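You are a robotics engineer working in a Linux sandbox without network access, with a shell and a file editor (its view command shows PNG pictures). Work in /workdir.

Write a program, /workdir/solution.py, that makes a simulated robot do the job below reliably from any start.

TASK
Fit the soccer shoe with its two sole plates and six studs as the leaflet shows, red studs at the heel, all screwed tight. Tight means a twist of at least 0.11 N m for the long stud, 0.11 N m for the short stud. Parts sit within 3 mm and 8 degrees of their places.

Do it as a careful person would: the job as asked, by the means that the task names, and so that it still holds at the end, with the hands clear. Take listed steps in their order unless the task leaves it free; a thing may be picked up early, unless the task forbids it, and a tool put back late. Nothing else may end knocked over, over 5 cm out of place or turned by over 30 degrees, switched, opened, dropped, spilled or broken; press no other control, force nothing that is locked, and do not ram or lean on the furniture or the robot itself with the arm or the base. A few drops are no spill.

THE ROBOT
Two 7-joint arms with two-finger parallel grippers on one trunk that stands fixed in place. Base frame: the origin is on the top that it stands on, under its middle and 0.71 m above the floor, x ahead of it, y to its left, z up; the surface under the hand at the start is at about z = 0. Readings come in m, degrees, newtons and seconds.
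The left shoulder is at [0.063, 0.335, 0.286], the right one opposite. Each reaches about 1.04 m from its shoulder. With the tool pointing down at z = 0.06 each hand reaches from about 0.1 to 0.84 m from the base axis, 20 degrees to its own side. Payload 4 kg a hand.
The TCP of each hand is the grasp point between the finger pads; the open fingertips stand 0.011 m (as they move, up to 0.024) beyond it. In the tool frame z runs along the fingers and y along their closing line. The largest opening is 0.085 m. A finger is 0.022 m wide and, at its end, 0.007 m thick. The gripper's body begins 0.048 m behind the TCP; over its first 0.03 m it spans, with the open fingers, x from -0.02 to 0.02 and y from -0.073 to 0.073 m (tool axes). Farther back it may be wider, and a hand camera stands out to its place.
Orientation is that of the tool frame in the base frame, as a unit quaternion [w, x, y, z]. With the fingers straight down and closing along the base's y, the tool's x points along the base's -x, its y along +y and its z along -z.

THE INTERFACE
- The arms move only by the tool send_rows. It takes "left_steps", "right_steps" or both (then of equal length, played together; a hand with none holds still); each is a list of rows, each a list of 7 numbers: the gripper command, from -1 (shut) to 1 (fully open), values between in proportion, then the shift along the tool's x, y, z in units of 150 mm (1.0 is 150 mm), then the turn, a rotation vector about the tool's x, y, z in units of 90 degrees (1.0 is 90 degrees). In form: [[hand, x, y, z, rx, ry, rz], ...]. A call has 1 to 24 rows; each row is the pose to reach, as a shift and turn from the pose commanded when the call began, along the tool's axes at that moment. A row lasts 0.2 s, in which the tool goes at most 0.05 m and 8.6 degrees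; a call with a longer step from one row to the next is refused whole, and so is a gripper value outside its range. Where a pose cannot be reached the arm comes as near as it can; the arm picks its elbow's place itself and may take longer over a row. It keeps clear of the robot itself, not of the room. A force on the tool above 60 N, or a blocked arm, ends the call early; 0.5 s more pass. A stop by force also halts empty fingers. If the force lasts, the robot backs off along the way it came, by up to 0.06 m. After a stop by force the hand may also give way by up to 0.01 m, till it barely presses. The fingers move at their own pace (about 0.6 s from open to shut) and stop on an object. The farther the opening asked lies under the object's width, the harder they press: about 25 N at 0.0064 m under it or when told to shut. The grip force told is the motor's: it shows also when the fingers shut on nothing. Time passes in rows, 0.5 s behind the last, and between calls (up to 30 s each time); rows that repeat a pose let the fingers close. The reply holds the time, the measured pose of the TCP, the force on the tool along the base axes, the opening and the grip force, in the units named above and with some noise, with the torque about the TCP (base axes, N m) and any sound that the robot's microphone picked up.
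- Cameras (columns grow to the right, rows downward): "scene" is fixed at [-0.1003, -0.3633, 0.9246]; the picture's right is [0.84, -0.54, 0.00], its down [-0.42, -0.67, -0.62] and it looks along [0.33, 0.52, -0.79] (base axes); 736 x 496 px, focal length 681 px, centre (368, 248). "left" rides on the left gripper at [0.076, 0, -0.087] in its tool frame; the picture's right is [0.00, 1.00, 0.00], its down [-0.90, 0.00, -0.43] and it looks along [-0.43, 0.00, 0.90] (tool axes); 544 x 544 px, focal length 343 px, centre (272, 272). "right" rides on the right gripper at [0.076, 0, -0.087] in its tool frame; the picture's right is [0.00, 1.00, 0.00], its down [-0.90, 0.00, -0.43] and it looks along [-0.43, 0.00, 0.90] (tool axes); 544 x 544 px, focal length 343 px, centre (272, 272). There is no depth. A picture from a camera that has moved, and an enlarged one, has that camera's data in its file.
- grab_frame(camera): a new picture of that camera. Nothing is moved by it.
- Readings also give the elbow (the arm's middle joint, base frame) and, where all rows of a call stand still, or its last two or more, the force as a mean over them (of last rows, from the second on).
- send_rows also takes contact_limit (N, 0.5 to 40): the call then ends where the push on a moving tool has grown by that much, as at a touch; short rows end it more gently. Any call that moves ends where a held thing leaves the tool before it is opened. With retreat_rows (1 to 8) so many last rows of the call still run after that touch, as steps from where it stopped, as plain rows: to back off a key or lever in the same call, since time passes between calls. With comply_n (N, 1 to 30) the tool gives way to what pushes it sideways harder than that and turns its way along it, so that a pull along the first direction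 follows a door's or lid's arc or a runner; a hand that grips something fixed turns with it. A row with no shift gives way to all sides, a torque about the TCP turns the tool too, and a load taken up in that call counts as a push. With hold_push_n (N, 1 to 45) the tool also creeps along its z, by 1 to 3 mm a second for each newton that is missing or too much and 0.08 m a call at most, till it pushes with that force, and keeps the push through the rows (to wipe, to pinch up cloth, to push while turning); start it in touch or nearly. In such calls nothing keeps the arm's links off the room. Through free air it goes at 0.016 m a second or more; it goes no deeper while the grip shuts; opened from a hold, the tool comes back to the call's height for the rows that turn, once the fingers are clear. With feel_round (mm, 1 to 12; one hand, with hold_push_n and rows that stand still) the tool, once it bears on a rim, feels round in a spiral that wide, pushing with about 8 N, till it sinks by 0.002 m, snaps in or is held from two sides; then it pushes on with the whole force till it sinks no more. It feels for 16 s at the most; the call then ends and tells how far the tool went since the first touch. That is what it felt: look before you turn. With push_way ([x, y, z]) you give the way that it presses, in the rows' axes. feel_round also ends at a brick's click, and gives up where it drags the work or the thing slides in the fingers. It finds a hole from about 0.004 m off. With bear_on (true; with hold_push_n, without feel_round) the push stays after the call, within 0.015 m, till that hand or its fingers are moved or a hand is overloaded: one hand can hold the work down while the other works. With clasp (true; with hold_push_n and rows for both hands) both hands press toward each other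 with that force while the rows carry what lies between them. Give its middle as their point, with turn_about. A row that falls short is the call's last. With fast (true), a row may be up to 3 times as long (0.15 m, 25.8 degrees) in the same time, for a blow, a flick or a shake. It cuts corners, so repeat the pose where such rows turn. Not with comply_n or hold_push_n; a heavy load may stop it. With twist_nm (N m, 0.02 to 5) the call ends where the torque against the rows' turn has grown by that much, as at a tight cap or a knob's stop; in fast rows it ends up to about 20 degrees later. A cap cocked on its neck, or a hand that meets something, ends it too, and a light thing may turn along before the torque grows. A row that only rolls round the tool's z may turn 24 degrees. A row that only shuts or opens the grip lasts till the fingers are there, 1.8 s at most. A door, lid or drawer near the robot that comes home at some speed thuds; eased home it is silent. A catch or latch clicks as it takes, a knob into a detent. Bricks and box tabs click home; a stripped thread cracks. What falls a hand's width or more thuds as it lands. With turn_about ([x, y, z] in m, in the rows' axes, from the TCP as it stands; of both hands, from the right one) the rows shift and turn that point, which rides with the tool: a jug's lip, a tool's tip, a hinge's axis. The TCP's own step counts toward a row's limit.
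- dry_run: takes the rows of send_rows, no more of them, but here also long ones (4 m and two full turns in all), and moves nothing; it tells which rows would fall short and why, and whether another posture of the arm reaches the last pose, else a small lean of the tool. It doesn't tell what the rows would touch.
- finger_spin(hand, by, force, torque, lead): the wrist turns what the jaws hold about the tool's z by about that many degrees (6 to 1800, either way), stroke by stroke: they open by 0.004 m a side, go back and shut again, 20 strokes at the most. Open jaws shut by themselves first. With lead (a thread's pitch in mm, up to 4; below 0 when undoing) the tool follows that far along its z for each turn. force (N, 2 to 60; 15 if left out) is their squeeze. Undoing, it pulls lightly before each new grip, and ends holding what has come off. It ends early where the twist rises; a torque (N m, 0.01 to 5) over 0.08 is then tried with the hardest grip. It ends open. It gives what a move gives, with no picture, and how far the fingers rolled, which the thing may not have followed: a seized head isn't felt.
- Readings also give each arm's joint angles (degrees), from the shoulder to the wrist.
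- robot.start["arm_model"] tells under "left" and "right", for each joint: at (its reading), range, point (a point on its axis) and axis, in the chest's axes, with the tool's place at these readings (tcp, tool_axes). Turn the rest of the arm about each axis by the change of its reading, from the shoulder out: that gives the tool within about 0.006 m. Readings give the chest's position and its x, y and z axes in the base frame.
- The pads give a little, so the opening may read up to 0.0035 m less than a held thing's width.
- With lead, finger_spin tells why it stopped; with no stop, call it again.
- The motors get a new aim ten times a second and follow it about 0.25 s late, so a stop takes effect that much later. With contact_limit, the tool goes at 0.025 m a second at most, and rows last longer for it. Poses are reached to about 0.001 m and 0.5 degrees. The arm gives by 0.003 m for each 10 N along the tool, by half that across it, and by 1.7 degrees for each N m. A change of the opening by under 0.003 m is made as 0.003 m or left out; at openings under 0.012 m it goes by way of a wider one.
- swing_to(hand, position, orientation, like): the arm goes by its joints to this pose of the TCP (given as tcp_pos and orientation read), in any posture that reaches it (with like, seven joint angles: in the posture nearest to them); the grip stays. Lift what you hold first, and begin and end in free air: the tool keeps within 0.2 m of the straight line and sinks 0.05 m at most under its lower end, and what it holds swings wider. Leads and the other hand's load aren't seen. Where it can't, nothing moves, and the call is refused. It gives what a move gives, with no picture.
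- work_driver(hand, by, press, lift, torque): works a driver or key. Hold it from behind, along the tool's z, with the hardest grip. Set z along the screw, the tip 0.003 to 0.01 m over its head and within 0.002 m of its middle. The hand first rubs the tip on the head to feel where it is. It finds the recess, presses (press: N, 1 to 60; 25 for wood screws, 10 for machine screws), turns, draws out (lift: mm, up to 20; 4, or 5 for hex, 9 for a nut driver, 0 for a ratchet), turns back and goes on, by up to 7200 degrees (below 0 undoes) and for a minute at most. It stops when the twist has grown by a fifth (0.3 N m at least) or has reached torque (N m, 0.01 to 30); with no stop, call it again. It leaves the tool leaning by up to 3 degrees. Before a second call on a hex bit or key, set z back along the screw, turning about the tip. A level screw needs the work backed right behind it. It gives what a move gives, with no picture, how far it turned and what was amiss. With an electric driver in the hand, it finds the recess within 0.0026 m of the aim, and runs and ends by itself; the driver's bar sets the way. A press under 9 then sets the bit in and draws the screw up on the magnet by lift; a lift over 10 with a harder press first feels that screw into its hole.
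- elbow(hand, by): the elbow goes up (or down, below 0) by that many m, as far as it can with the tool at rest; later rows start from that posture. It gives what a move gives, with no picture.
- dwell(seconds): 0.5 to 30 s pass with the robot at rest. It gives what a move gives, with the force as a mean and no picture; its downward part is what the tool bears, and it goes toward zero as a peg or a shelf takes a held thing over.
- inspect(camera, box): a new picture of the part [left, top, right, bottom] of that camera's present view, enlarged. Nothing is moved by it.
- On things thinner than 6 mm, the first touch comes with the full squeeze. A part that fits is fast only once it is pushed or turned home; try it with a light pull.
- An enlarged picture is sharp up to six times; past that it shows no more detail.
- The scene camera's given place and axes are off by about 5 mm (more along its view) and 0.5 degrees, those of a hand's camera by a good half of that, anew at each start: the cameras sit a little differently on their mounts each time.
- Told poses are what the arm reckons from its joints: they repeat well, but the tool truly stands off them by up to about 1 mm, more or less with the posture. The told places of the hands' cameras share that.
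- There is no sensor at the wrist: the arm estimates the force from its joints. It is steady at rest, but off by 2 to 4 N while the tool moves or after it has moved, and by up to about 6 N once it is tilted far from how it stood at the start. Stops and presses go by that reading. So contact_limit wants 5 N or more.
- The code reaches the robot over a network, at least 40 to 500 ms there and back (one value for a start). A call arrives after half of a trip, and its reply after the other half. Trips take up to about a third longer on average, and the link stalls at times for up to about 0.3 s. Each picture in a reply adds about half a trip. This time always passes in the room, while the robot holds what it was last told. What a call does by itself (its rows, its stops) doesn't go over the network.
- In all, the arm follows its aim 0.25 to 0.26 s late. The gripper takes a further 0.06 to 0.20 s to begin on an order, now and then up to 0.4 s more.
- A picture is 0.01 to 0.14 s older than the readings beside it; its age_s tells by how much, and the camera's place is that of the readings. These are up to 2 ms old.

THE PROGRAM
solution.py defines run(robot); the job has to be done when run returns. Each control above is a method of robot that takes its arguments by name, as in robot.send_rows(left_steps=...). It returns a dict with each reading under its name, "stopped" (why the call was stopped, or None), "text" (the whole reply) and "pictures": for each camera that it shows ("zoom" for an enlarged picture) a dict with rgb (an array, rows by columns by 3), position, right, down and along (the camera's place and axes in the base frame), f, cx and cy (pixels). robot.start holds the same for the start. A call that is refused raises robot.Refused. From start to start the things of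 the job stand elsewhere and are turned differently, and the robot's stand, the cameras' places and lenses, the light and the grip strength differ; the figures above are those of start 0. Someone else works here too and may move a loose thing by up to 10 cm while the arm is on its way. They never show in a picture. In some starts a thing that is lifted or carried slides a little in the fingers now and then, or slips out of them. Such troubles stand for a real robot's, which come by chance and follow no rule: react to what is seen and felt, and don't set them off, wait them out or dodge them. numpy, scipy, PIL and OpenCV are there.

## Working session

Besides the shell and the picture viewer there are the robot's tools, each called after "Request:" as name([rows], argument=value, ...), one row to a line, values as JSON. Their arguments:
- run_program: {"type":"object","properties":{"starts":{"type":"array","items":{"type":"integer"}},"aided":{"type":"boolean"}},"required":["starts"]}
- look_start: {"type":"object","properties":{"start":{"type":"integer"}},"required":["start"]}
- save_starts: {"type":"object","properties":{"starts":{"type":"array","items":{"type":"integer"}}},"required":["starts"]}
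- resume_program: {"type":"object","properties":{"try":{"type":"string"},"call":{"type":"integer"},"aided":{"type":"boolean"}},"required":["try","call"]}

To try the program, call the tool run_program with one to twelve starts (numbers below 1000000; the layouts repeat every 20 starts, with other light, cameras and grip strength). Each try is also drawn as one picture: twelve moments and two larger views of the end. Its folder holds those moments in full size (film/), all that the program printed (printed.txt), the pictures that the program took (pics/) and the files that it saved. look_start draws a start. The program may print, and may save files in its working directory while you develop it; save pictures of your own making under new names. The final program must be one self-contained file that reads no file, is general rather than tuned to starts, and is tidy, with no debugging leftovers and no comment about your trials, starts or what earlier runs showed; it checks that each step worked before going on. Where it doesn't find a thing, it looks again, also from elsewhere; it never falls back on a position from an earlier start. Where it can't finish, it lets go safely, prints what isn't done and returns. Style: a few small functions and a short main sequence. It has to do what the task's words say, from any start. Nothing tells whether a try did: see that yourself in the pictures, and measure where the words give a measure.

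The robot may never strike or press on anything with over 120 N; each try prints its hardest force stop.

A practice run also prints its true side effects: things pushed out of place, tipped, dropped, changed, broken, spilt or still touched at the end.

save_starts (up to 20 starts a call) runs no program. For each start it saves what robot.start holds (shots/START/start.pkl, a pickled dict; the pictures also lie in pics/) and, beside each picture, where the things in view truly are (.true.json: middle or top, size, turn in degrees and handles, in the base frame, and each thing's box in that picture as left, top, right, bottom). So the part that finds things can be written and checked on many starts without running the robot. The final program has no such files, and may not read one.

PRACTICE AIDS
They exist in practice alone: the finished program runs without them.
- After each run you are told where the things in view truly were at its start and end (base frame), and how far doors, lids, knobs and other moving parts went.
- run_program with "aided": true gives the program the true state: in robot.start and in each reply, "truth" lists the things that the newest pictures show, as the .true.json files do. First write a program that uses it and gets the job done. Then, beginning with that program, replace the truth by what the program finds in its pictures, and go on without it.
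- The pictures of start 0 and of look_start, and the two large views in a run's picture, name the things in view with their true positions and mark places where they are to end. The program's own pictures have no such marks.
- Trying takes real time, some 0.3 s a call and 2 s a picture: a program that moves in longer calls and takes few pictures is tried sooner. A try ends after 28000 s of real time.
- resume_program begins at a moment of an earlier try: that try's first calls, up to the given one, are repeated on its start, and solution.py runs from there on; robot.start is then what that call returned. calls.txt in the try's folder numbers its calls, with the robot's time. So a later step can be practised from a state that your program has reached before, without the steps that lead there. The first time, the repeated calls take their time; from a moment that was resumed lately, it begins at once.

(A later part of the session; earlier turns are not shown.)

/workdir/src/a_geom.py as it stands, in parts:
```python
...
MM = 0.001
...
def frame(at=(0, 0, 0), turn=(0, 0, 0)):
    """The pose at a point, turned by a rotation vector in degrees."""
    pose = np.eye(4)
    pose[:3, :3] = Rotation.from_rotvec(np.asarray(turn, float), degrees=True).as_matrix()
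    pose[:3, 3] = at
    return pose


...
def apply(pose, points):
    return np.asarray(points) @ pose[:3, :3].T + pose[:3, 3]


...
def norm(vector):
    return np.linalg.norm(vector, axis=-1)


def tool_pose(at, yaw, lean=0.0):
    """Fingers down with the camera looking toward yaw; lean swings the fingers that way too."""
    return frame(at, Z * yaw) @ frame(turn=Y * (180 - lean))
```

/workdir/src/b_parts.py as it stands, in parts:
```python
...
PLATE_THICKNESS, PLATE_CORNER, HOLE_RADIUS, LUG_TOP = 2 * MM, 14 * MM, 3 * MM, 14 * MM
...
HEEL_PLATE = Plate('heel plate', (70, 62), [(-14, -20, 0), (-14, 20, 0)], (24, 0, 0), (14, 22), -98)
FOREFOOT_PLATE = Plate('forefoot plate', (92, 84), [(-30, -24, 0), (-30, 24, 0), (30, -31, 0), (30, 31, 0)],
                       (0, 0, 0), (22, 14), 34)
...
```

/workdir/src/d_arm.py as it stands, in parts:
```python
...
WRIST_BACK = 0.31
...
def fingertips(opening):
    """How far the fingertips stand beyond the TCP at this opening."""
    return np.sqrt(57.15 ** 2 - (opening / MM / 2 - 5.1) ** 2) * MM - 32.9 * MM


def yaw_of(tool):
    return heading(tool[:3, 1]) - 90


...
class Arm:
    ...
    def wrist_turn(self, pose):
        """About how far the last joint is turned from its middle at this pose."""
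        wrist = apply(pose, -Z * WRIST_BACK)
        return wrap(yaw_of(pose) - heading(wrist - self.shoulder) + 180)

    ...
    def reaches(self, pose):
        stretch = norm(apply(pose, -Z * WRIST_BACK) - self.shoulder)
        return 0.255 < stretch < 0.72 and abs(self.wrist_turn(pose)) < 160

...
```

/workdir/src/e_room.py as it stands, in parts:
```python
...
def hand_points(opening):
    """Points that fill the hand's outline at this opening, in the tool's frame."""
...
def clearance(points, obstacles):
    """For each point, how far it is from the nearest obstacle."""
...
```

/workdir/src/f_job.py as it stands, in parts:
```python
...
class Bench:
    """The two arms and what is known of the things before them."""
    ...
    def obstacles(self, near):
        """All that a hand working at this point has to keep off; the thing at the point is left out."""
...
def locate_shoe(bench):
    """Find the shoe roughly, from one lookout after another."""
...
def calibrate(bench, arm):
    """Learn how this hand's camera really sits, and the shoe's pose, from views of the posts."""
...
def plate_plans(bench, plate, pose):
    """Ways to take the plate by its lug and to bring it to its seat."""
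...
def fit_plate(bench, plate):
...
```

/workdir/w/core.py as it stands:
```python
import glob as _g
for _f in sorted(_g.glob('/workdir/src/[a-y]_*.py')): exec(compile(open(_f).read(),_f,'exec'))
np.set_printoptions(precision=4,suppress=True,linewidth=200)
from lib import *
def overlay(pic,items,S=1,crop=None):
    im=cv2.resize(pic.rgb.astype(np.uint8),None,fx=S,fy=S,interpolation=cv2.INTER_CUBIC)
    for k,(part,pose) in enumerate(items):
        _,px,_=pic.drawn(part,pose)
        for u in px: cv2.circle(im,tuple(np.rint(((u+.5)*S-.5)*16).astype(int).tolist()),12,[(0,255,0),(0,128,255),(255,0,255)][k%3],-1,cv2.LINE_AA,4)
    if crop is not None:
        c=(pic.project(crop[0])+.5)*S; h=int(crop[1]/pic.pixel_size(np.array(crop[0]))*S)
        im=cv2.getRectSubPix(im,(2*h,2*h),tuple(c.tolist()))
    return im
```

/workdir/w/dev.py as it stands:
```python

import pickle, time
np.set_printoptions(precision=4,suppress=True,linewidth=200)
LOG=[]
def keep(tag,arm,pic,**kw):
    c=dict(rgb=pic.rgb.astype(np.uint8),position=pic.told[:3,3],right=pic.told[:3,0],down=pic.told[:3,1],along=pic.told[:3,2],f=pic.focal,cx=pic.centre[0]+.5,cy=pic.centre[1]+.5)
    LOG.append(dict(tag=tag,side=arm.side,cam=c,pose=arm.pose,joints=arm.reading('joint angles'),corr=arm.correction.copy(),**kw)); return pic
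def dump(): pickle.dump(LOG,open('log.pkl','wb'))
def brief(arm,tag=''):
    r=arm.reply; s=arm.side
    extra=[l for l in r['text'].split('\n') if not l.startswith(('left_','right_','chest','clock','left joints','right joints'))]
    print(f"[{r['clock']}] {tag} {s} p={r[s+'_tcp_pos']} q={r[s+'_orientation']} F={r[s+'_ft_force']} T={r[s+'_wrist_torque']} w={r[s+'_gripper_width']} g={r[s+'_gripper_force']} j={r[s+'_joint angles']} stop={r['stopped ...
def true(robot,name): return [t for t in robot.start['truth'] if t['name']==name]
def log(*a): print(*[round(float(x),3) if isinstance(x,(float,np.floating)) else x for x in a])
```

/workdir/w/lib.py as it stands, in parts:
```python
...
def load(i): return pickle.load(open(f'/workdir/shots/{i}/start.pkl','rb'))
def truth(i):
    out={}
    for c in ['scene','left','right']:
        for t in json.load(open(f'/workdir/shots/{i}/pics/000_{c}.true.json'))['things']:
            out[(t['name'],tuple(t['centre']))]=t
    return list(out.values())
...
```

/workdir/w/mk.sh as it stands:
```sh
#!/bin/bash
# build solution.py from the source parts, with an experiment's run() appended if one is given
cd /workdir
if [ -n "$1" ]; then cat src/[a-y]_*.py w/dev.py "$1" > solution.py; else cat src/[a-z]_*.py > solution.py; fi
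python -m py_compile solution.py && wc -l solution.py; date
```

Request:
run_program(starts=[0,9], aided=true)

```text
start 0: the program crashed; ended at 64 s after 33 calls; force stops 0; side effects: none; picture: runs/008_start0/film.png
truly, at the start (base frame, m): heel plate middle [0.353, 0.33, 0.013], turned -14.0 degrees; clamped soccer shoe middle [0.342, 0.1, 0.086], turned -90.0 degrees; forefoot plate middle [0.305, -0.126, 0.013], turned -81.0 degrees; long stud middle [0.194, 0.204, 0.016], turned -115.0 degrees; long stud middle [0.125, -0.017, 0.01], turned 16.0 degrees; short stud middle [0.241, 0.239, 0.013], turned 10.0 degrees; short stud middle [0.179, 0.133, 0.013], turned -53.0 degrees; short stud middle [0.161, 0.063, 0.007], turned 4.0 degrees; short stud middle [0.221, -0.083, 0.013], turned -177.0 degrees; front short carton flap middle [0.525, -0.171, 0.145], turned to -0.0 degrees (shut 0.0, open 160.0); stud leaflet middle [0.561, 0.347, 0.264], turned -89.0 degrees; left long carton flap middle [0.678, -0.097, 0.15], turned to 0.0 degrees (shut 0.0, open 160.0); cream work board middle [0.302, 0.1, 0.003], turned -90.0 degrees; packing tape middle [0.681, -0.163, 0.147], its own corners [[0.457, -0.138, 0.106], [0.461, -0.21, 0.106], [0.905, -0.189, 0.106], [0.901, -0.117, 0.106]], 90% lying open; Tempo Run packing slip middle [0.693, -0.163, 0.126], its own corners [[0.556, -0.274, 0.126], [0.835, -0.267, 0.127], [0.83, -0.051, 0.127], [0.551, -0.059, 0.126]], 100% lying open; right long carton flap middle [0.684, -0.23, 0.15], turned to 0.0 degrees (shut 0.0, open 160.0)
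truly, at the end (base frame, m): heel plate middle [0.353, 0.33, 0.013], turned -14.0 degrees; clamped soccer shoe middle [0.342, 0.1, 0.086], turned -90.0 degrees; forefoot plate middle [0.305, -0.126, 0.013], turned -81.0 degrees; long stud middle [0.194, 0.204, 0.016], turned -115.0 degrees; long stud middle [0.125, -0.017, 0.01], turned 16.0 degrees; short stud middle [0.241, 0.239, 0.013], turned 10.0 degrees; short stud middle [0.179, 0.133, 0.013], turned -53.0 degrees; short stud middle [0.161, 0.063, 0.007], turned 4.0 degrees; short stud middle [0.221, -0.083, 0.013], turned -177.0 degrees; stud leaflet middle [0.561, 0.347, 0.264], turned -89.0 degrees; shoe box lid middle [0.627, 0.337, 0.125], turned to -0.0 degrees (shut 0.0, open 165.0); shoe box middle [0.627, 0.352, 0.064], turned -87.0 degrees; cream work board middle [0.302, 0.1, 0.003], turned -90.0 degrees
truly, parts that move: front short carton flap turns from 0 (shut) to 160 (open) degrees: -0 at the start, -0 to -0 on the way, -0 at the end; left long carton flap turns from 0 (shut) to 160 (open) degrees: 0 at the start, 0 to 0 on the way, 0 at the end; right long carton flap turns from 0 (shut) to 160 (open) degrees: 0 at the start, 0 to 0 on the way, 0 at the end; shoe box lid turns from 0 (shut) to 165 (open) degrees: -0 at the start, -0 to -0 on the way, -0 at the end
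cal left [-1.6654  2.1802  6.5873] [0.1875 0.1444 0.0534] [0.3418 0.1    0.1561] -89.886 [ 76.5759  -0.5034 -87.0845] [0.1431 0.2275 0.0904]
cal right [-2.7252  2.8623  5.8232] [-0.1887 -0.1101  0.0035] [0.342  0.1001 0.1554] -90.01 [ 76.4812   0.0909 -86.584 ] [0.2299 0.109  0.1422]
plate [0.3528 0.3302 0.0075] -13.686
Traceback (most recent call last):
  File "solution.py", line 778, in run
    fit_plate(bench,HEEL_PLATE)
    ~~~~~~~~~^^^^^^^^^^^^^^^^^^
  File "solution.py", line 730, in fit_plate
    raise Setback(f'no hand reaches the {plate.name}')
<run_path>.Setback: no hand reaches the heel plate

start 9: the program crashed; ended at 67 s after 35 calls; force stops 0; side effects: none; picture: runs/008_start9/film.png
truly, at the start (base frame, m): heel plate middle [0.393, 0.255, 0.013], turned 90.0 degrees; clamped soccer shoe middle [0.342, 0.05, 0.086], turned -90.0 degrees; forefoot plate middle [0.337, -0.162, 0.013], turned -90.0 degrees; long stud middle [0.212, 0.128, 0.016], turned 34.0 degrees; long stud middle [0.207, -0.031, 0.016], turned 151.0 degrees; short stud middle [0.207, 0.224, 0.013], turned 64.0 degrees; short stud middle [0.18, 0.083, 0.013], turned 110.0 degrees; short stud middle [0.178, 0.039, 0.013], turned 62.0 degrees; short stud middle [0.152, -0.1, 0.007], turned 176.0 degrees; stud leaflet middle [0.558, 0.301, 0.264], turned -90.0 degrees; front short carton flap middle [0.525, -0.221, 0.145], turned to -0.0 degrees (shut 0.0, open 160.0); shoe box lid middle [0.624, 0.291, 0.125], turned to -0.0 degrees (shut 0.0, open 165.0); left long carton flap middle [0.678, -0.147, 0.15], turned to 0.0 degrees (shut 0.0, open 160.0); shoe box middle [0.624, 0.305, 0.064], turned -87.0 degrees; cream work board middle [0.302, 0.05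, 0.003], turned -90.0 degrees; packing tape middle [0.681, -0.213, 0.147], its own corners [[0.457, -0.188, 0.106], [0.461, -0.26, 0.106], [0.905, -0.239, 0.106], [0.901, -0.167, 0.106]], 90% lying open
truly, at the end (base frame, m): heel plate middle [0.393, 0.255, 0.013], turned 90.0 degrees; clamped soccer shoe middle [0.342, 0.05, 0.086], turned -90.0 degrees; forefoot plate middle [0.337, -0.162, 0.013], turned -90.0 degrees; long stud middle [0.212, 0.128, 0.016], turned 34.0 degrees; long stud middle [0.207, -0.031, 0.016], turned 151.0 degrees; short stud middle [0.207, 0.224, 0.013], turned 64.0 degrees; short stud middle [0.18, 0.083, 0.013], turned 110.0 degrees; short stud middle [0.178, 0.039, 0.013], turned 62.0 degrees; short stud middle [0.152, -0.1, 0.007], turned 176.0 degrees; stud leaflet middle [0.558, 0.301, 0.264], turned -90.0 degrees; red t-shirt middle [0.224, 0.729, 0.04], its own corners (two of the hem, then the upper outer ends) [[0.305, 0.684, 0.006], [0.137, 0.659, 0.016], [0.16, 0.716, 0.005], [0.26, 0.729, 0.005]], the middle of its top edge [0.137, 0.789, 0.01], 19% lying open; shoe box lid middle [0.624, 0.291, 0.125], turned to -0.0 degrees (shut 0.0, open 165.0)
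truly, parts that move: front short carton flap turns from 0 (shut) to 160 (open) degrees: -0 at the start, -0 to -0 on the way, -0 at the end; shoe box lid turns from 0 (shut) to 165 (open) degrees: -0 at the start, -0 to -0 on the way, -0 at the end; left long carton flap turns from 0 (shut) to 160 (open) degrees: 0 at the start, 0 to 0 on the way, 0 at the end
cal left [3.0158 1.3186 0.4517] [ 0.0576 -0.5071 -0.2167] [0.3422 0.0496 0.1576] -89.824 [ 76.4869  -0.7332 -87.0768] [0.2303 0.0858 0.1717]
cal right [ 0.0001 -0.7299 -6.3488] [ 0.0427 -0.2161  0.0006] [0.3425 0.0495 0.1564] -90.038 [ 76.4022   0.0962 -86.561 ] [0.0694 0.1314 0.104 ]
plate [0.3936 0.2555 0.0087] 89.804
Traceback (most recent call last):
  File "solution.py", line 778, in run
    fit_plate(bench,HEEL_PLATE)
    ~~~~~~~~~^^^^^^^^^^^^^^^^^^
  File "solution.py", line 730, in fit_plate
    raise Setback(f'no hand reaches the {plate.name}')
<run_path>.Setback: no hand reaches the heel plate
```

```bash
cd /workdir; cat runs/008_start0/calls.txt | tail -22 | cut -c1-260; ls runs/008_start0; cat > w/t5.py <<'E'
from core import *
class R: pass
r=R(); r.start=load(0)
b=Bench(r); b.shoe=frame((0.342,0.1,0.156),Z*-90)
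pose=frame((0.3528,0.3302,0.006),Z*-13.7)
for p in plate_plans(b,HEEL_PLATE,pose): print(p[0],p[1].side,[p[1].reaches(q) for q in p[2]],[round(p[1].wrist_turn(q)) for q in p[2]],[norm(apply(q,-Z*WRIST_BACK)-p[1].shoulder) for q in p[2]])
print([a.shoulder for a in b.arms])
E
cd w && python t5.py
```

```text
12 21.4 s inspect
13 24.9 s send_rows
14 26.2 s dwell
15 26.6 s inspect
16 30.2 s send_rows
17 34.3 s send_rows
18 35.7 s dwell
19 36.1 s inspect
20 39.1 s send_rows
21 40.6 s dwell
22 41.0 s inspect
23 44.5 s send_rows
24 45.9 s dwell
25 46.3 s inspect
26 49.5 s send_rows
27 50.9 s dwell
28 51.2 s inspect
29 56.0 s send_rows
30 61.8 s send_rows
31 62.2 s grab_frame
32 62.9 s inspect
33 63.5 s dry_run
calls.txt
film
film.png
log.pkl
pics
printed.txt
solution.py
7.94683275712624 left [np.False_, np.True_] [168, 120] [np.float64(0.3190077072499539), np.float64(0.3836292742333019)]
9.280610991869668 right [np.False_, np.True_] [102, 29] [np.float64(0.7317916894420379), np.float64(0.6160668308298783)]
4.580852972335347 left [np.False_, np.True_] [165, 108] [np.float64(0.2517897908140459), np.float64(0.3572355895797618)]
5.383452428180195 right [np.False_, np.True_] [96, 26] [np.float64(0.720571961201315), np.float64(0.6729760338717081)]
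-3.2412116247594613 left [np.False_, np.True_] [-15, -72] [np.float64(0.2517897908140458), np.float64(0.35723558957976176)]
-9.077919915718661 right [np.False_, np.True_] [-84, -154] [np.float64(0.720571961201315), np.float64(0.6729760338717081)]
4.553782238379204 left [np.True_, np.True_] [78, 30] [np.float64(0.31905763482478766), np.float64(0.3837778120127436)]
1.6696489231107545 right [np.False_, np.True_] [12, -61] [np.float64(0.731813455596129), np.float64(0.6161593373416399)]
[array([0.0626, 0.3347, 0.2859]), array([ 0.0631, -0.3344,  0.2859])]
```

```bash
cd /workdir && cat > w/t5.py <<'E'
from core import *
class R: pass
r=R(); r.start=load(0)
b=Bench(r); b.shoe=frame((0.342,0.1,0.156),Z*-90)
pose=frame((0.3528,0.3302,0.006),Z*-13.7); plate=HEEL_PLATE
for quarter, lean in itertools.product(range(4), (0, -12, 12)):
        width = plate.lug_size[1 - quarter % 2]
        lowest = 11 * MM * abs(np.sin(np.radians(lean)))
        hold = tool_pose(plate.lug + Z * (PLATE_THICKNESS + 2 * MM + lowest), 90 * quarter, lean)
        hold = hold @ frame(-Z * fingertips(width))
        P=apply(pose@hold,hand_points(width+.014))
        print(quarter,lean,round(yaw_of(pose@hold)),[round(clearance(P,[o]).min()*1000) for o in b.obstacles(pose[:3,3])])
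for i in range(20):
    T=truth(i); s=[t for t in T if 'soccer' in t['name']][0]['centre']
    print(i,s[:2],[(t['name'][:14],round(t['centre'][0]-s[0],3),round(t['centre'][1]-s[1],3),t['centre'][2],t.get('size')) for t in T if not any(k in t['name'] for k in ('stud','plate','soccer','board','flap','tape','slip','lid')) or 'leaflet' in t['name']])
E
cd w && python t5.py; python - <<'E'
import json
print(json.load(open('/workdir/shots/0/pics/000_scene.true.json'))['things'][0])
E
```

```text
0 0 -14 [12, 131, 216, 52, 35, 370, 366, 405, 149, 592, 19, 59]
0 -12 -14 [12, 131, 215, 55, 34, 390, 385, 426, 173, 595, -9, -3]
0 12 -14 [12, 133, 219, 50, 39, 351, 348, 384, 123, 588, 41, 81]
1 0 76 [-17, 103, 188, 78, 63, 363, 355, 399, 176, 565, 3, 43]
1 -12 76 [8, 127, 213, 88, 72, 381, 374, 419, 180, 589, -2, 38]
1 12 76 [-39, 76, 162, 64, 51, 331, 324, 368, 173, 538, 7, 47]
2 0 -194 [12, 131, 216, 52, 35, 381, 374, 418, 192, 592, -24, 16]
2 -12 -194 [12, 133, 219, 50, 39, 362, 359, 396, 130, 588, 0, 40]
2 12 -194 [12, 131, 215, 55, 34, 392, 385, 429, 215, 595, -48, -10]
3 0 -104 [28, 147, 232, 78, 63, 393, 387, 428, 176, 608, 3, 43]
3 -12 -104 [0, 101, 173, 64, 51, 343, 336, 381, 173, 545, 7, 47]
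3 12 -104 [51, 171, 255, 88, 72, 409, 406, 443, 180, 630, -2, 38]
0 [0.342, 0.1] [('stud leaflet', 0.219, 0.247, 0.264, [0.42, 0.193, 0.265])]
1 [0.342, 0.1] [('stud leaflet', 0.248, 0.261, 0.264, [0.42, 0.193, 0.265])]
2 [0.342, 0.0] [('stud leaflet', 0.243, 0.258, 0.264, [0.42, 0.193, 0.265])]
3 [0.342, -0.05] [('stud leaflet', 0.224, 0.252, 0.264, [0.42, 0.193, 0.265])]
4 [0.342, 0.1] [('stud leaflet', 0.24, 0.255, 0.264, [0.42, 0.193, 0.265]), ('shoe box', 0.305, 0.258, 0.064, [0.256, 0.344, 0.128])]
5 [0.342, 0.0] [('stud leaflet', 0.263, 0.257, 0.264, [0.42, 0.193, 0.265])]
6 [0.292, -0.05] [('stud leaflet', 0.281, 0.255, 0.264, [0.42, 0.193, 0.265]), ('shipping carto', 0.339, -0.263, 0.074, [0.264, 0.444, 0.148])]
7 [0.323, 0.1] [('stud leaflet', 0.236, 0.251, 0.264, [0.42, 0.193, 0.265]), ('shipping carto', 0.358, -0.263, 0.074, [0.264, 0.444, 0.148])]
8 [0.342, 0.0] [('stud leaflet', 0.249, 0.247, 0.264, [0.42, 0.193, 0.265]), ('shipping carto', 0.339, -0.263, 0.074, [0.264, 0.444, 0.148])]
9 [0.342, 0.05] [('stud leaflet', 0.216, 0.251, 0.264, [0.42, 0.193, 0.265]), ('shoe box', 0.282, 0.255, 0.064, [0.256, 0.344, 0.128])]
10 [0.345, 0.1] [('stud leaflet', 0.225, 0.244, 0.264, [0.42, 0.193, 0.265])]
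11 [0.357, 0.023] [('stud leaflet', 0.24, 0.281, 0.264, [0.42, 0.193, 0.265])]
12 [0.292, 0.1] [('stud leaflet', 0.269, 0.251, 0.264, [0.42, 0.193, 0.265])]
13 [0.342, 0.15] [('stud leaflet', 0.244, 0.249, 0.264, [0.42, 0.193, 0.265])]
14 [0.342, -0.05] [('stud leaflet', 0.228, 0.255, 0.264, [0.42, 0.193, 0.265])]
15 [0.292, 0.0] [('stud leaflet', 0.252, 0.257, 0.264, [0.42, 0.193, 0.265]), ('shipping carto', 0.339, -0.263, 0.074, [0.264, 0.444, 0.148])]
16 [0.292, 0.0] [('stud leaflet', 0.266, 0.247, 0.264, [0.42, 0.193, 0.265]), ('shoe box', 0.331, 0.249, 0.064, [0.256, 0.344, 0.128])]
17 [0.342, 0.0] [('stud leaflet', 0.228, 0.254, 0.264, [0.42, 0.193, 0.265])]
18 [0.292, 0.05] [('stud leaflet', 0.225, 0.247, 0.264, [0.42, 0.193, 0.265]), ('shipping carto', 0.339, -0.263, 0.074, [0.264, 0.444, 0.148])]
19 [0.342, 0.05] [('stud leaflet', 0.222, 0.252, 0.264, [0.42, 0.193, 0.265]), ('shoe box', 0.288, 0.252, 0.064, [0.256, 0.344, 0.128])]
{'name': 'heel plate', 'centre': [0.353, 0.33, 0.013], 'size': [0.07, 0.062, 0.014], 'yaw': -14.0, 'tilt': 0, 'foot_top_z': [0.006, 0.02], 'box': [355, 189, 393, 221]}
```

View /workdir/runs/008_start0/film.png

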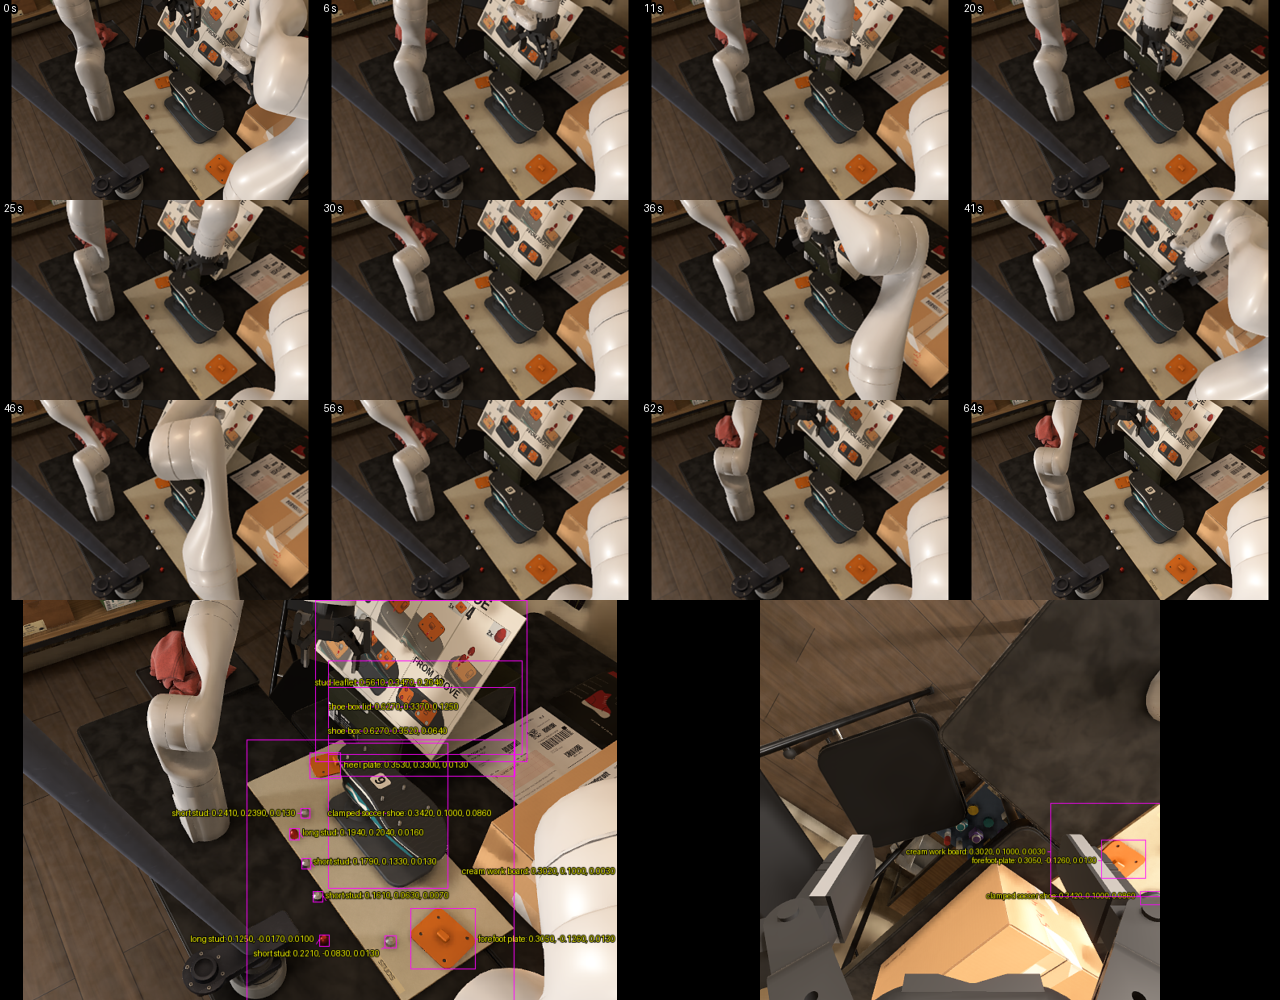

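```bash
cd /workdir && ls runs/008_start0/pics | head -30; df -h /workdir | tail -1; head -12 runs/008_start0/calls.txt; cat runs/008_start0/pics/*_zoom.json | head -c 700
```

```text
000_left.json
000_left.png
000_right.json
000_right.png
000_scene.json
000_scene.png
004_left.json
004_left.png
007_zoom.json
007_zoom.png
011_zoom.json
011_zoom.png
015_zoom.json
015_zoom.png
019_zoom.json
019_zoom.png
025_zoom.json
025_zoom.png
028_zoom.json
028_zoom.png
032_zoom.json
032_zoom.png
036_zoom.json
036_zoom.png
041_left.json
041_left.png
042_zoom.json
042_zoom.png
/dev/vda        252G  1.6G   80G   2% /
1 3.5 s send_rows
2 5.8 s send_rows
3 6.2 s grab_frame
4 9.2 s send_rows
5 10.7 s dwell
6 11.0 s inspect
7 14.0 s send_rows
8 15.4 s dwell
9 15.8 s inspect
10 19.7 s send_rows
11 21.0 s dwell
12 21.4 s inspect
{"position": [0.2542, 0.0475, 0.395], "right": [-0.6789, 0.7343, 0.0004], "down": [0.5827, 0.5385, 0.6087], "along": [0.4468, 0.4134, -0.7934], "f": 611.6, "cx": 303.2, "cy": 440.6, "age_s": 0.025}{"position": [0.3236, 0.1716, 0.4162], "right": [-0.9528, -0.3037, 0.0032], "down": [-0.3036, 0.9527, 0.0129], "along": [-0.0069, 0.0113, -0.9999], "f": 592.2, "cx": 262.5, "cy": 400.7, "age_s": 0.048}{"position": [0.4002, 0.1228, 0.414], "right": [-0.0421, -0.9991, -0.0], "down": [-0.9043, 0.038, 0.4251], "along": [-0.4247, 0.0179, -0.9051], "f": 588.4, "cx": 271.1, "cy": 403.3, "age_s": 0.041}{"position": [0.3366, 0.1199, 0.4205], "right": [0.8867, -0.4622, -0.0054], "down": [-0.4534, -0.8721, 0.
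```

```bash
cd /workdir && cat >> w/dev.py <<'E'
def _pack(reply):
    r=dict(reply)
    if 'pictures' in r: r['pictures']={k:dict(v,rgb=cv2.imencode('.png',np.ascontiguousarray(v['rgb']),[cv2.IMWRITE_PNG_COMPRESSION,1])[1]) for k,v in r['pictures'].items()}
    return r
def _unpack(reply):
    r=dict(reply)
    if 'pictures' in r: r['pictures']={k:dict(v,rgb=cv2.imdecode(v['rgb'],-1)) for k,v in r['pictures'].items()}
    return r
def read_tape(source):
    out=[]
    with open(f'/workdir/runs/{source}/tape.pkl','rb') as f:
        while True:
            try: out.append(pickle.load(f))
            except EOFError: return out
class Tape:
    """Records the calls; replays the first ones of an earlier try."""
    def __init__(self,robot,source=None,upto=0,write=True):
        self.robot=robot; self.Refused=getattr(robot,'Refused',KeyError); self.n=0; self.upto=upto if source else 0
        self.old=read_tape(source) if source else [('start',{},_pack(robot.start))]
        self.out=open('tape.pkl','wb') if write else open('/dev/null','wb')
        pickle.dump(self.old[0],self.out); self.start=_unpack(self.old.pop(0)[2]); self.truth=self.start.get('truth')
        global TAPE; TAPE=self
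    @property
    def live(self): return self.n>=self.upto
    def __getattr__(self,name):
        def call(**kw):
            if not self.live:
                entry=self.old.pop(0)
                if entry[0]!=name: raise RuntimeError(f'tape: call {self.n+1} was {entry[0]}, now {name}')
                reply=entry[2] if isinstance(entry[2],str) else _unpack(entry[2])
            else:
                try: reply=getattr(self.robot,name)(**kw); entry=(name,kw,_pack(reply))
                except self.Refused as e: reply=str(e); entry=(name,kw,reply)
            pickle.dump(entry,self.out); self.out.flush()
            if isinstance(reply,str): log('REFUSED',name,reply); raise self.Refused(reply)
            self.n+=1; self.truth=reply.get('truth') or self.truth
            if name=='dry_run' and 'fall short' in reply['text']: log('DRY',reply['text'][:400])
            return reply
        return call
TAPE=None
def log(*a):
    if TAPE is None or TAPE.live or VERBOSE: print(f'#{TAPE.n if TAPE else 0}',*[round(float(x),3) if isinstance(x,(float,np.floating)) else x for x in a])
VERBOSE=False
def brief(arm,tag=''):
    r=arm.reply; s=arm.side
    extra=[l for l in r['text'].split('\n') if l and not l.startswith(('left_','right_','chest','clock','left joints','right joints','stopped'))]
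    log(f"[{r['clock']}] {tag} {s} p={r[s+'_tcp_pos']} F={r[s+'_ft_force']} T={r[s+'_wrist_torque']} w={r[s+'_gripper_width']} g={r[s+'_gripper_force']} stop={r['stopped']} {extra or ''}")
def keep(tag,arm,pic,**kw):
    pic.call=TAPE.n; LOG.append(dict(tag=tag,side=arm.side,call=TAPE.n,pose=arm.pose,corr=arm.correction.copy(),**kw)); return pic
E
python - <<'E'
s=open('/workdir/w/dev.py').read().split('\n')
# drop the first versions of keep / brief / log
out=[];skip=False;seen=set()
for i,l in enumerate(s):
    if l.startswith('def ') or l.startswith('class ') or (l and not l.startswith(' ')):
        name=l.split('(')[0]
        skip = name in ('def keep','def brief','def log') and name not in seen
        seen.add(name)
    if not skip: out.append(l)
open('/workdir/w/dev.py','w').write('\n'.join(out))
E
head -12 w/dev.py
cat > w/e2.py <<'E'
def run(robot):
    bench=Bench(Tape(robot))
    try:
        locate_shoe(bench)
        for arm in bench.arms: calibrate(bench,arm)
        fit_plate(bench,HEEL_PLATE)
        fit_plate(bench,FOREFOOT_PLATE)
    finally: dump()
E
w/mk.sh w/e2.py
```

```text
import pickle, time
np.set_printoptions(precision=4,suppress=True,linewidth=200)
LOG=[]
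def dump(): pickle.dump(LOG,open('log.pkl','wb'))
def true(robot,name): return [t for t in robot.start['truth'] if t['name']==name]
def _pack(reply):
    r=dict(reply)
    if 'pictures' in r: r['pictures']={k:dict(v,rgb=cv2.imencode('.png',np.ascontiguousarray(v['rgb']),[cv2.IMWRITE_PNG_COMPRESSION,1])[1]) for k,v in r['pictures'].items()}
    return r
def _unpack(reply):
    r=dict(reply)
821 solution.py
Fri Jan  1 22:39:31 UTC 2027
```

Request:
run_program(starts=[0], aided=true)

```text
start 0: the program crashed; ended at 64 s after 33 calls; force stops 0; side effects: none; picture: runs/009_start0/film.png
truly, at the start (base frame, m): heel plate middle [0.353, 0.33, 0.013], turned -14.0 degrees; clamped soccer shoe middle [0.342, 0.1, 0.086], turned -90.0 degrees; forefoot plate middle [0.305, -0.126, 0.013], turned -81.0 degrees; long stud middle [0.194, 0.204, 0.016], turned -115.0 degrees; long stud middle [0.125, -0.017, 0.01], turned 16.0 degrees; short stud middle [0.241, 0.239, 0.013], turned 10.0 degrees; short stud middle [0.179, 0.133, 0.013], turned -53.0 degrees; short stud middle [0.161, 0.063, 0.007], turned 4.0 degrees; short stud middle [0.221, -0.083, 0.013], turned -177.0 degrees; front short carton flap middle [0.525, -0.171, 0.145], turned to -0.0 degrees (shut 0.0, open 160.0); stud leaflet middle [0.561, 0.347, 0.264], turned -89.0 degrees; left long carton flap middle [0.678, -0.097, 0.15], turned to 0.0 degrees (shut 0.0, open 160.0); cream work board middle [0.302, 0.1, 0.003], turned -90.0 degrees; packing tape middle [0.681, -0.163, 0.147], its own corners [[0.457, -0.138, 0.106], [0.461, -0.21, 0.106], [0.905, -0.189, 0.106], [0.901, -0.117, 0.106]], 90% lying open; Tempo Run packing slip middle [0.693, -0.163, 0.126], its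 own corners [[0.556, -0.274, 0.126], [0.835, -0.267, 0.127], [0.83, -0.051, 0.127], [0.551, -0.059, 0.126]], 100% lying open; right long carton flap middle [0.684, -0.23, 0.15], turned to 0.0 degrees (shut 0.0, open 160.0)
truly, at the end (base frame, m): heel plate middle [0.353, 0.33, 0.013], turned -14.0 degrees; clamped soccer shoe middle [0.342, 0.1, 0.086], turned -90.0 degrees; forefoot plate middle [0.305, -0.126, 0.013], turned -81.0 degrees; long stud middle [0.194, 0.204, 0.016], turned -115.0 degrees; long stud middle [0.125, -0.017, 0.01], turned 16.0 degrees; short stud middle [0.241, 0.239, 0.013], turned 10.0 degrees; short stud middle [0.179, 0.133, 0.013], turned -53.0 degrees; short stud middle [0.161, 0.063, 0.007], turned 4.0 degrees; short stud middle [0.221, -0.083, 0.013], turned -177.0 degrees; stud leaflet middle [0.561, 0.347, 0.264], turned -89.0 degrees; shoe box lid middle [0.627, 0.337, 0.125], turned to -0.0 degrees (shut 0.0, open 165.0); shoe box middle [0.627, 0.352, 0.064], turned -87.0 degrees; cream work board middle [0.302, 0.1, 0.003], turned -90.0 degrees
truly, parts that move: front short carton flap turns from 0 (shut) to 160 (open) degrees: -0 at the start, -0 to -0 on the way, -0 at the end; left long carton flap turns from 0 (shut) to 160 (open) degrees: 0 at the start, 0 to 0 on the way, 0 at the end; right long carton flap turns from 0 (shut) to 160 (open) degrees: 0 at the start, 0 to 0 on the way, 0 at the end; shoe box lid turns from 0 (shut) to 165 (open) degrees: -0 at the start, -0 to -0 on the way, -0 at the end
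#15 cal left [-1.7507  2.1743  6.6193] [0.1953 0.1582 0.0619] [0.3418 0.0999 0.156 ] -89.886 [ 76.4236  -0.398  -87.1644] [0.2376 0.1847 0.1568]
#28 cal right [-2.5068  3.4752  5.5616] [-0.0781 -0.1304 -0.0728] [0.3421 0.1001 0.1559] -89.929 [ 76.4214   0.0499 -86.7509] [0.2587 0.0912 0.1685]
#32 plate [0.3528 0.3301 0.0073] -13.662
#33 DRY left hand would fall short: row 4, 5, 6, 7 (row 4: joint 6, 7 at its end (1 is at the shoulder); short by 0.002 m and 23.0 degrees; another posture of the arm reaches the last pose)
Traceback (most recent call last):
  File "solution.py", line 819, in run
    fit_plate(bench,HEEL_PLATE)
    ~~~~~~~~~^^^^^^^^^^^^^^^^^^
  File "solution.py", line 730, in fit_plate
    raise Setback(f'no hand reaches the {plate.name}')
<run_path>.Setback: no hand reaches the heel plate
```

```bash
cd /workdir && cat > w/off.py <<'E'
from core import *
exec(open('/workdir/w/dev.py').read())
def tape(source): return [(n,k,r if isinstance(r,str) else _unpack(r)) for n,k,r in read_tape(source) if not isinstance(r,str)]
E
cat > w/t6.py <<'E'
from off import *
T=tape('009_start0')
for i,(n,k,r) in enumerate(T):
    if 'left_joint angles' in r: print(i,n,r['clock'],r['left_joint angles'],r['right_joint angles'], len(k.get('left_steps',k.get('right_steps',[]))))
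print(np.array(T[33][1]['left_steps']))
print(T[0][2]['arm_model']['left'])
E
cd w; python t6.py
```

```text
0 start 0.0 [29.2, -2.7, 1.9, 89.9, 0.0, 92.6, 152.7] [35.8, 16.4, -8.5, 85.4, 2.4, 78.3, 135.5] 0
1 send_rows 3.6 [29.2, -2.6, 1.9, 89.9, 0.0, 92.6, 152.7] [-8.4, 3.1, 31.8, 99.4, -1.7, 78.0, 102.9] 14
2 send_rows 5.9 [39.8, 10.6, -7.8, 77.7, 1.5, 91.8, 132.6] [-8.4, 3.1, 31.8, 99.4, -1.7, 77.9, 102.9] 7
4 send_rows 9.2 [69.9, 4.5, 21.3, 99.9, 10.6, 76.5, 86.1] [-8.4, 3.1, 31.8, 99.4, -1.7, 77.9, 102.9] 7
5 dwell 10.7 [69.8, 4.5, 21.3, 99.9, 10.5, 76.6, 86.1] [-8.4, 3.1, 31.8, 99.4, -1.7, 77.9, 102.9] 0
7 send_rows 14.1 [49.7, -16.5, 37.1, 123.3, -13.6, 57.5, 65.7] [-8.4, 3.1, 31.8, 99.4, -1.7, 77.9, 102.9] 9
8 dwell 15.5 [49.8, -16.5, 37.1, 123.2, -13.5, 57.5, 65.7] [-8.4, 3.1, 31.8, 99.4, -1.7, 77.9, 102.9] 0
10 send_rows 19.7 [43.2, 3.8, 5.9, 99.1, -0.5, 77.3, -34.6] [-8.4, 3.1, 31.8, 99.4, -1.7, 77.9, 102.9] 9
11 dwell 21.1 [43.2, 3.7, 5.9, 99.1, -0.5, 77.2, -34.5] [-8.4, 3.1, 31.8, 99.4, -1.7, 77.9, 102.9] 0
13 send_rows 24.9 [96.1, 15.4, 51.9, 94.0, 2.2, 81.1, -107.9] [-8.4, 3.1, 31.8, 99.4, -1.7, 77.9, 102.9] 9
14 dwell 26.2 [96.0, 15.4, 51.9, 94.1, 2.2, 81.1, -107.9] [-8.4, 3.1, 31.8, 99.4, -1.7, 77.9, 102.9] 0
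16 send_rows 30.3 [73.8, -32.2, 76.3, 100.1, 31.5, 88.6, -138.0] [-8.4, 3.1, 31.8, 99.4, -1.7, 77.9, 102.9] 12
17 send_rows 34.3 [73.8, -32.2, 76.3, 100.1, 31.5, 88.6, -138.0] [55.6, 32.1, -22.4, 64.1, 23.5, 87.6, 82.4] 16
18 dwell 35.7 [73.8, -32.2, 76.3, 100.1, 31.5, 88.6, -138.0] [55.6, 32.1, -22.4, 63.9, 23.5, 87.6, 82.4] 0
20 send_rows 39.1 [73.8, -32.1, 76.3, 100.1, 31.4, 88.6, -138.0] [23.5, 13.3, -19.4, 99.0, -18.5, 53.8, 60.9] 9
21 dwell 40.6 [73.8, -32.1, 76.3, 100.1, 31.4, 88.6, -138.0] [23.6, 13.4, -19.4, 98.9, -18.5, 53.9, 60.9] 0
23 send_rows 44.6 [73.8, -32.1, 76.3, 100.1, 31.5, 88.6, -138.0] [79.5, 32.4, 39.3, 65.0, -19.9, 88.9, -20.3] 9
24 dwell 46.0 [73.8, -32.1, 76.3, 100.1, 31.4, 88.6, -138.0] [79.5, 32.4, 39.3, 65.0, -19.9, 88.9, -20.2] 0
26 send_rows 49.7 [73.8, -32.1, 76.3, 100.1, 31.4, 88.6, -138.0] [94.7, 45.3, 59.5, 54.3, -23.1, 97.1, -89.8] 9
27 dwell 51.1 [73.8, -32.1, 76.3, 100.1, 31.4, 88.6, -138.0] [94.7, 45.2, 59.5, 54.3, -23.0, 97.0, -89.8] 0
29 send_rows 56.3 [73.8, -32.1, 76.3, 100.1, 31.4, 88.6, -138.0] [101.3, -3.5, 140.4, 99.5, 2.4, 78.0, -98.7] 16
30 send_rows 62.1 [129.2, -76.1, 49.3, 105.2, 49.5, 117.6, 58.4] [101.3, -3.4, 140.4, 99.5, 2.4, 78.0, -98.7] 24
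[[ 1.     -0.     -0.     -0.     -0.      0.      0.    ]
 [ 1.      0.028  -0.0462  0.0639  0.1333 -0.0388 -0.7628]
 [ 1.      0.056  -0.0925  0.1277  0.2142 -0.0402 -1.5341]
 [ 1.      0.0841 -0.1387  0.1916 -0.1748 -0.0443  1.6695]
 [ 1.     -0.1976 -0.1378  1.5252 -0.1748 -0.0443  1.6695]
 [ 1.      0.0841 -0.1387  0.1916 -0.1748 -0.0443  1.6695]
 [ 1.      0.9556 -0.6509  0.376   0.1532 -0.0676 -1.4687]
 [ 1.      0.8786 -0.6507  0.7408  0.1532 -0.0676 -1.4687]]
{'at': [29.18, -2.66, 1.95, 89.88, 0.0, 92.6, 152.71], 'range': [[-175.0, 175.0], [-126.0, 126.0], [-175.0, 175.0], [2.0, 145.0], [-175.0, 175.0], [-117.0, 117.0], [-175.0, 175.0]], 'point': [[0.06, 0.33, -0.1283], [0.0626, 0.3347, 0.0], [0.0572, 0.345, 0.2102], [0.0458, 0.3441, 0.4204], [0.228, 0.2432, 0.4305], [0.322, 0.1946, 0.4356], [0.3222, 0.194, 0.2681]], 'axis': [[0.0, 0.0, -1.0], [0.4876, 0.8731, 0.0], [-0.0405, 0.0226, 0.9989], [0.4577, 0.8891, -0.0016], [0.8881, -0.4571, 0.0484], [0.4577, 0.8891, -0.0015], [0.002, -0.0027, -1.0]], 'slides': [False, False, False, False, False, False, False], 'tcp': [0.3225, 0.1936, 0.1261], 'tool_axes': [[-1.0, -0.0008, -0.002], [-0.0008, 1.0, -0.0027], [0.002, -0.0027, -1.0]]}
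```

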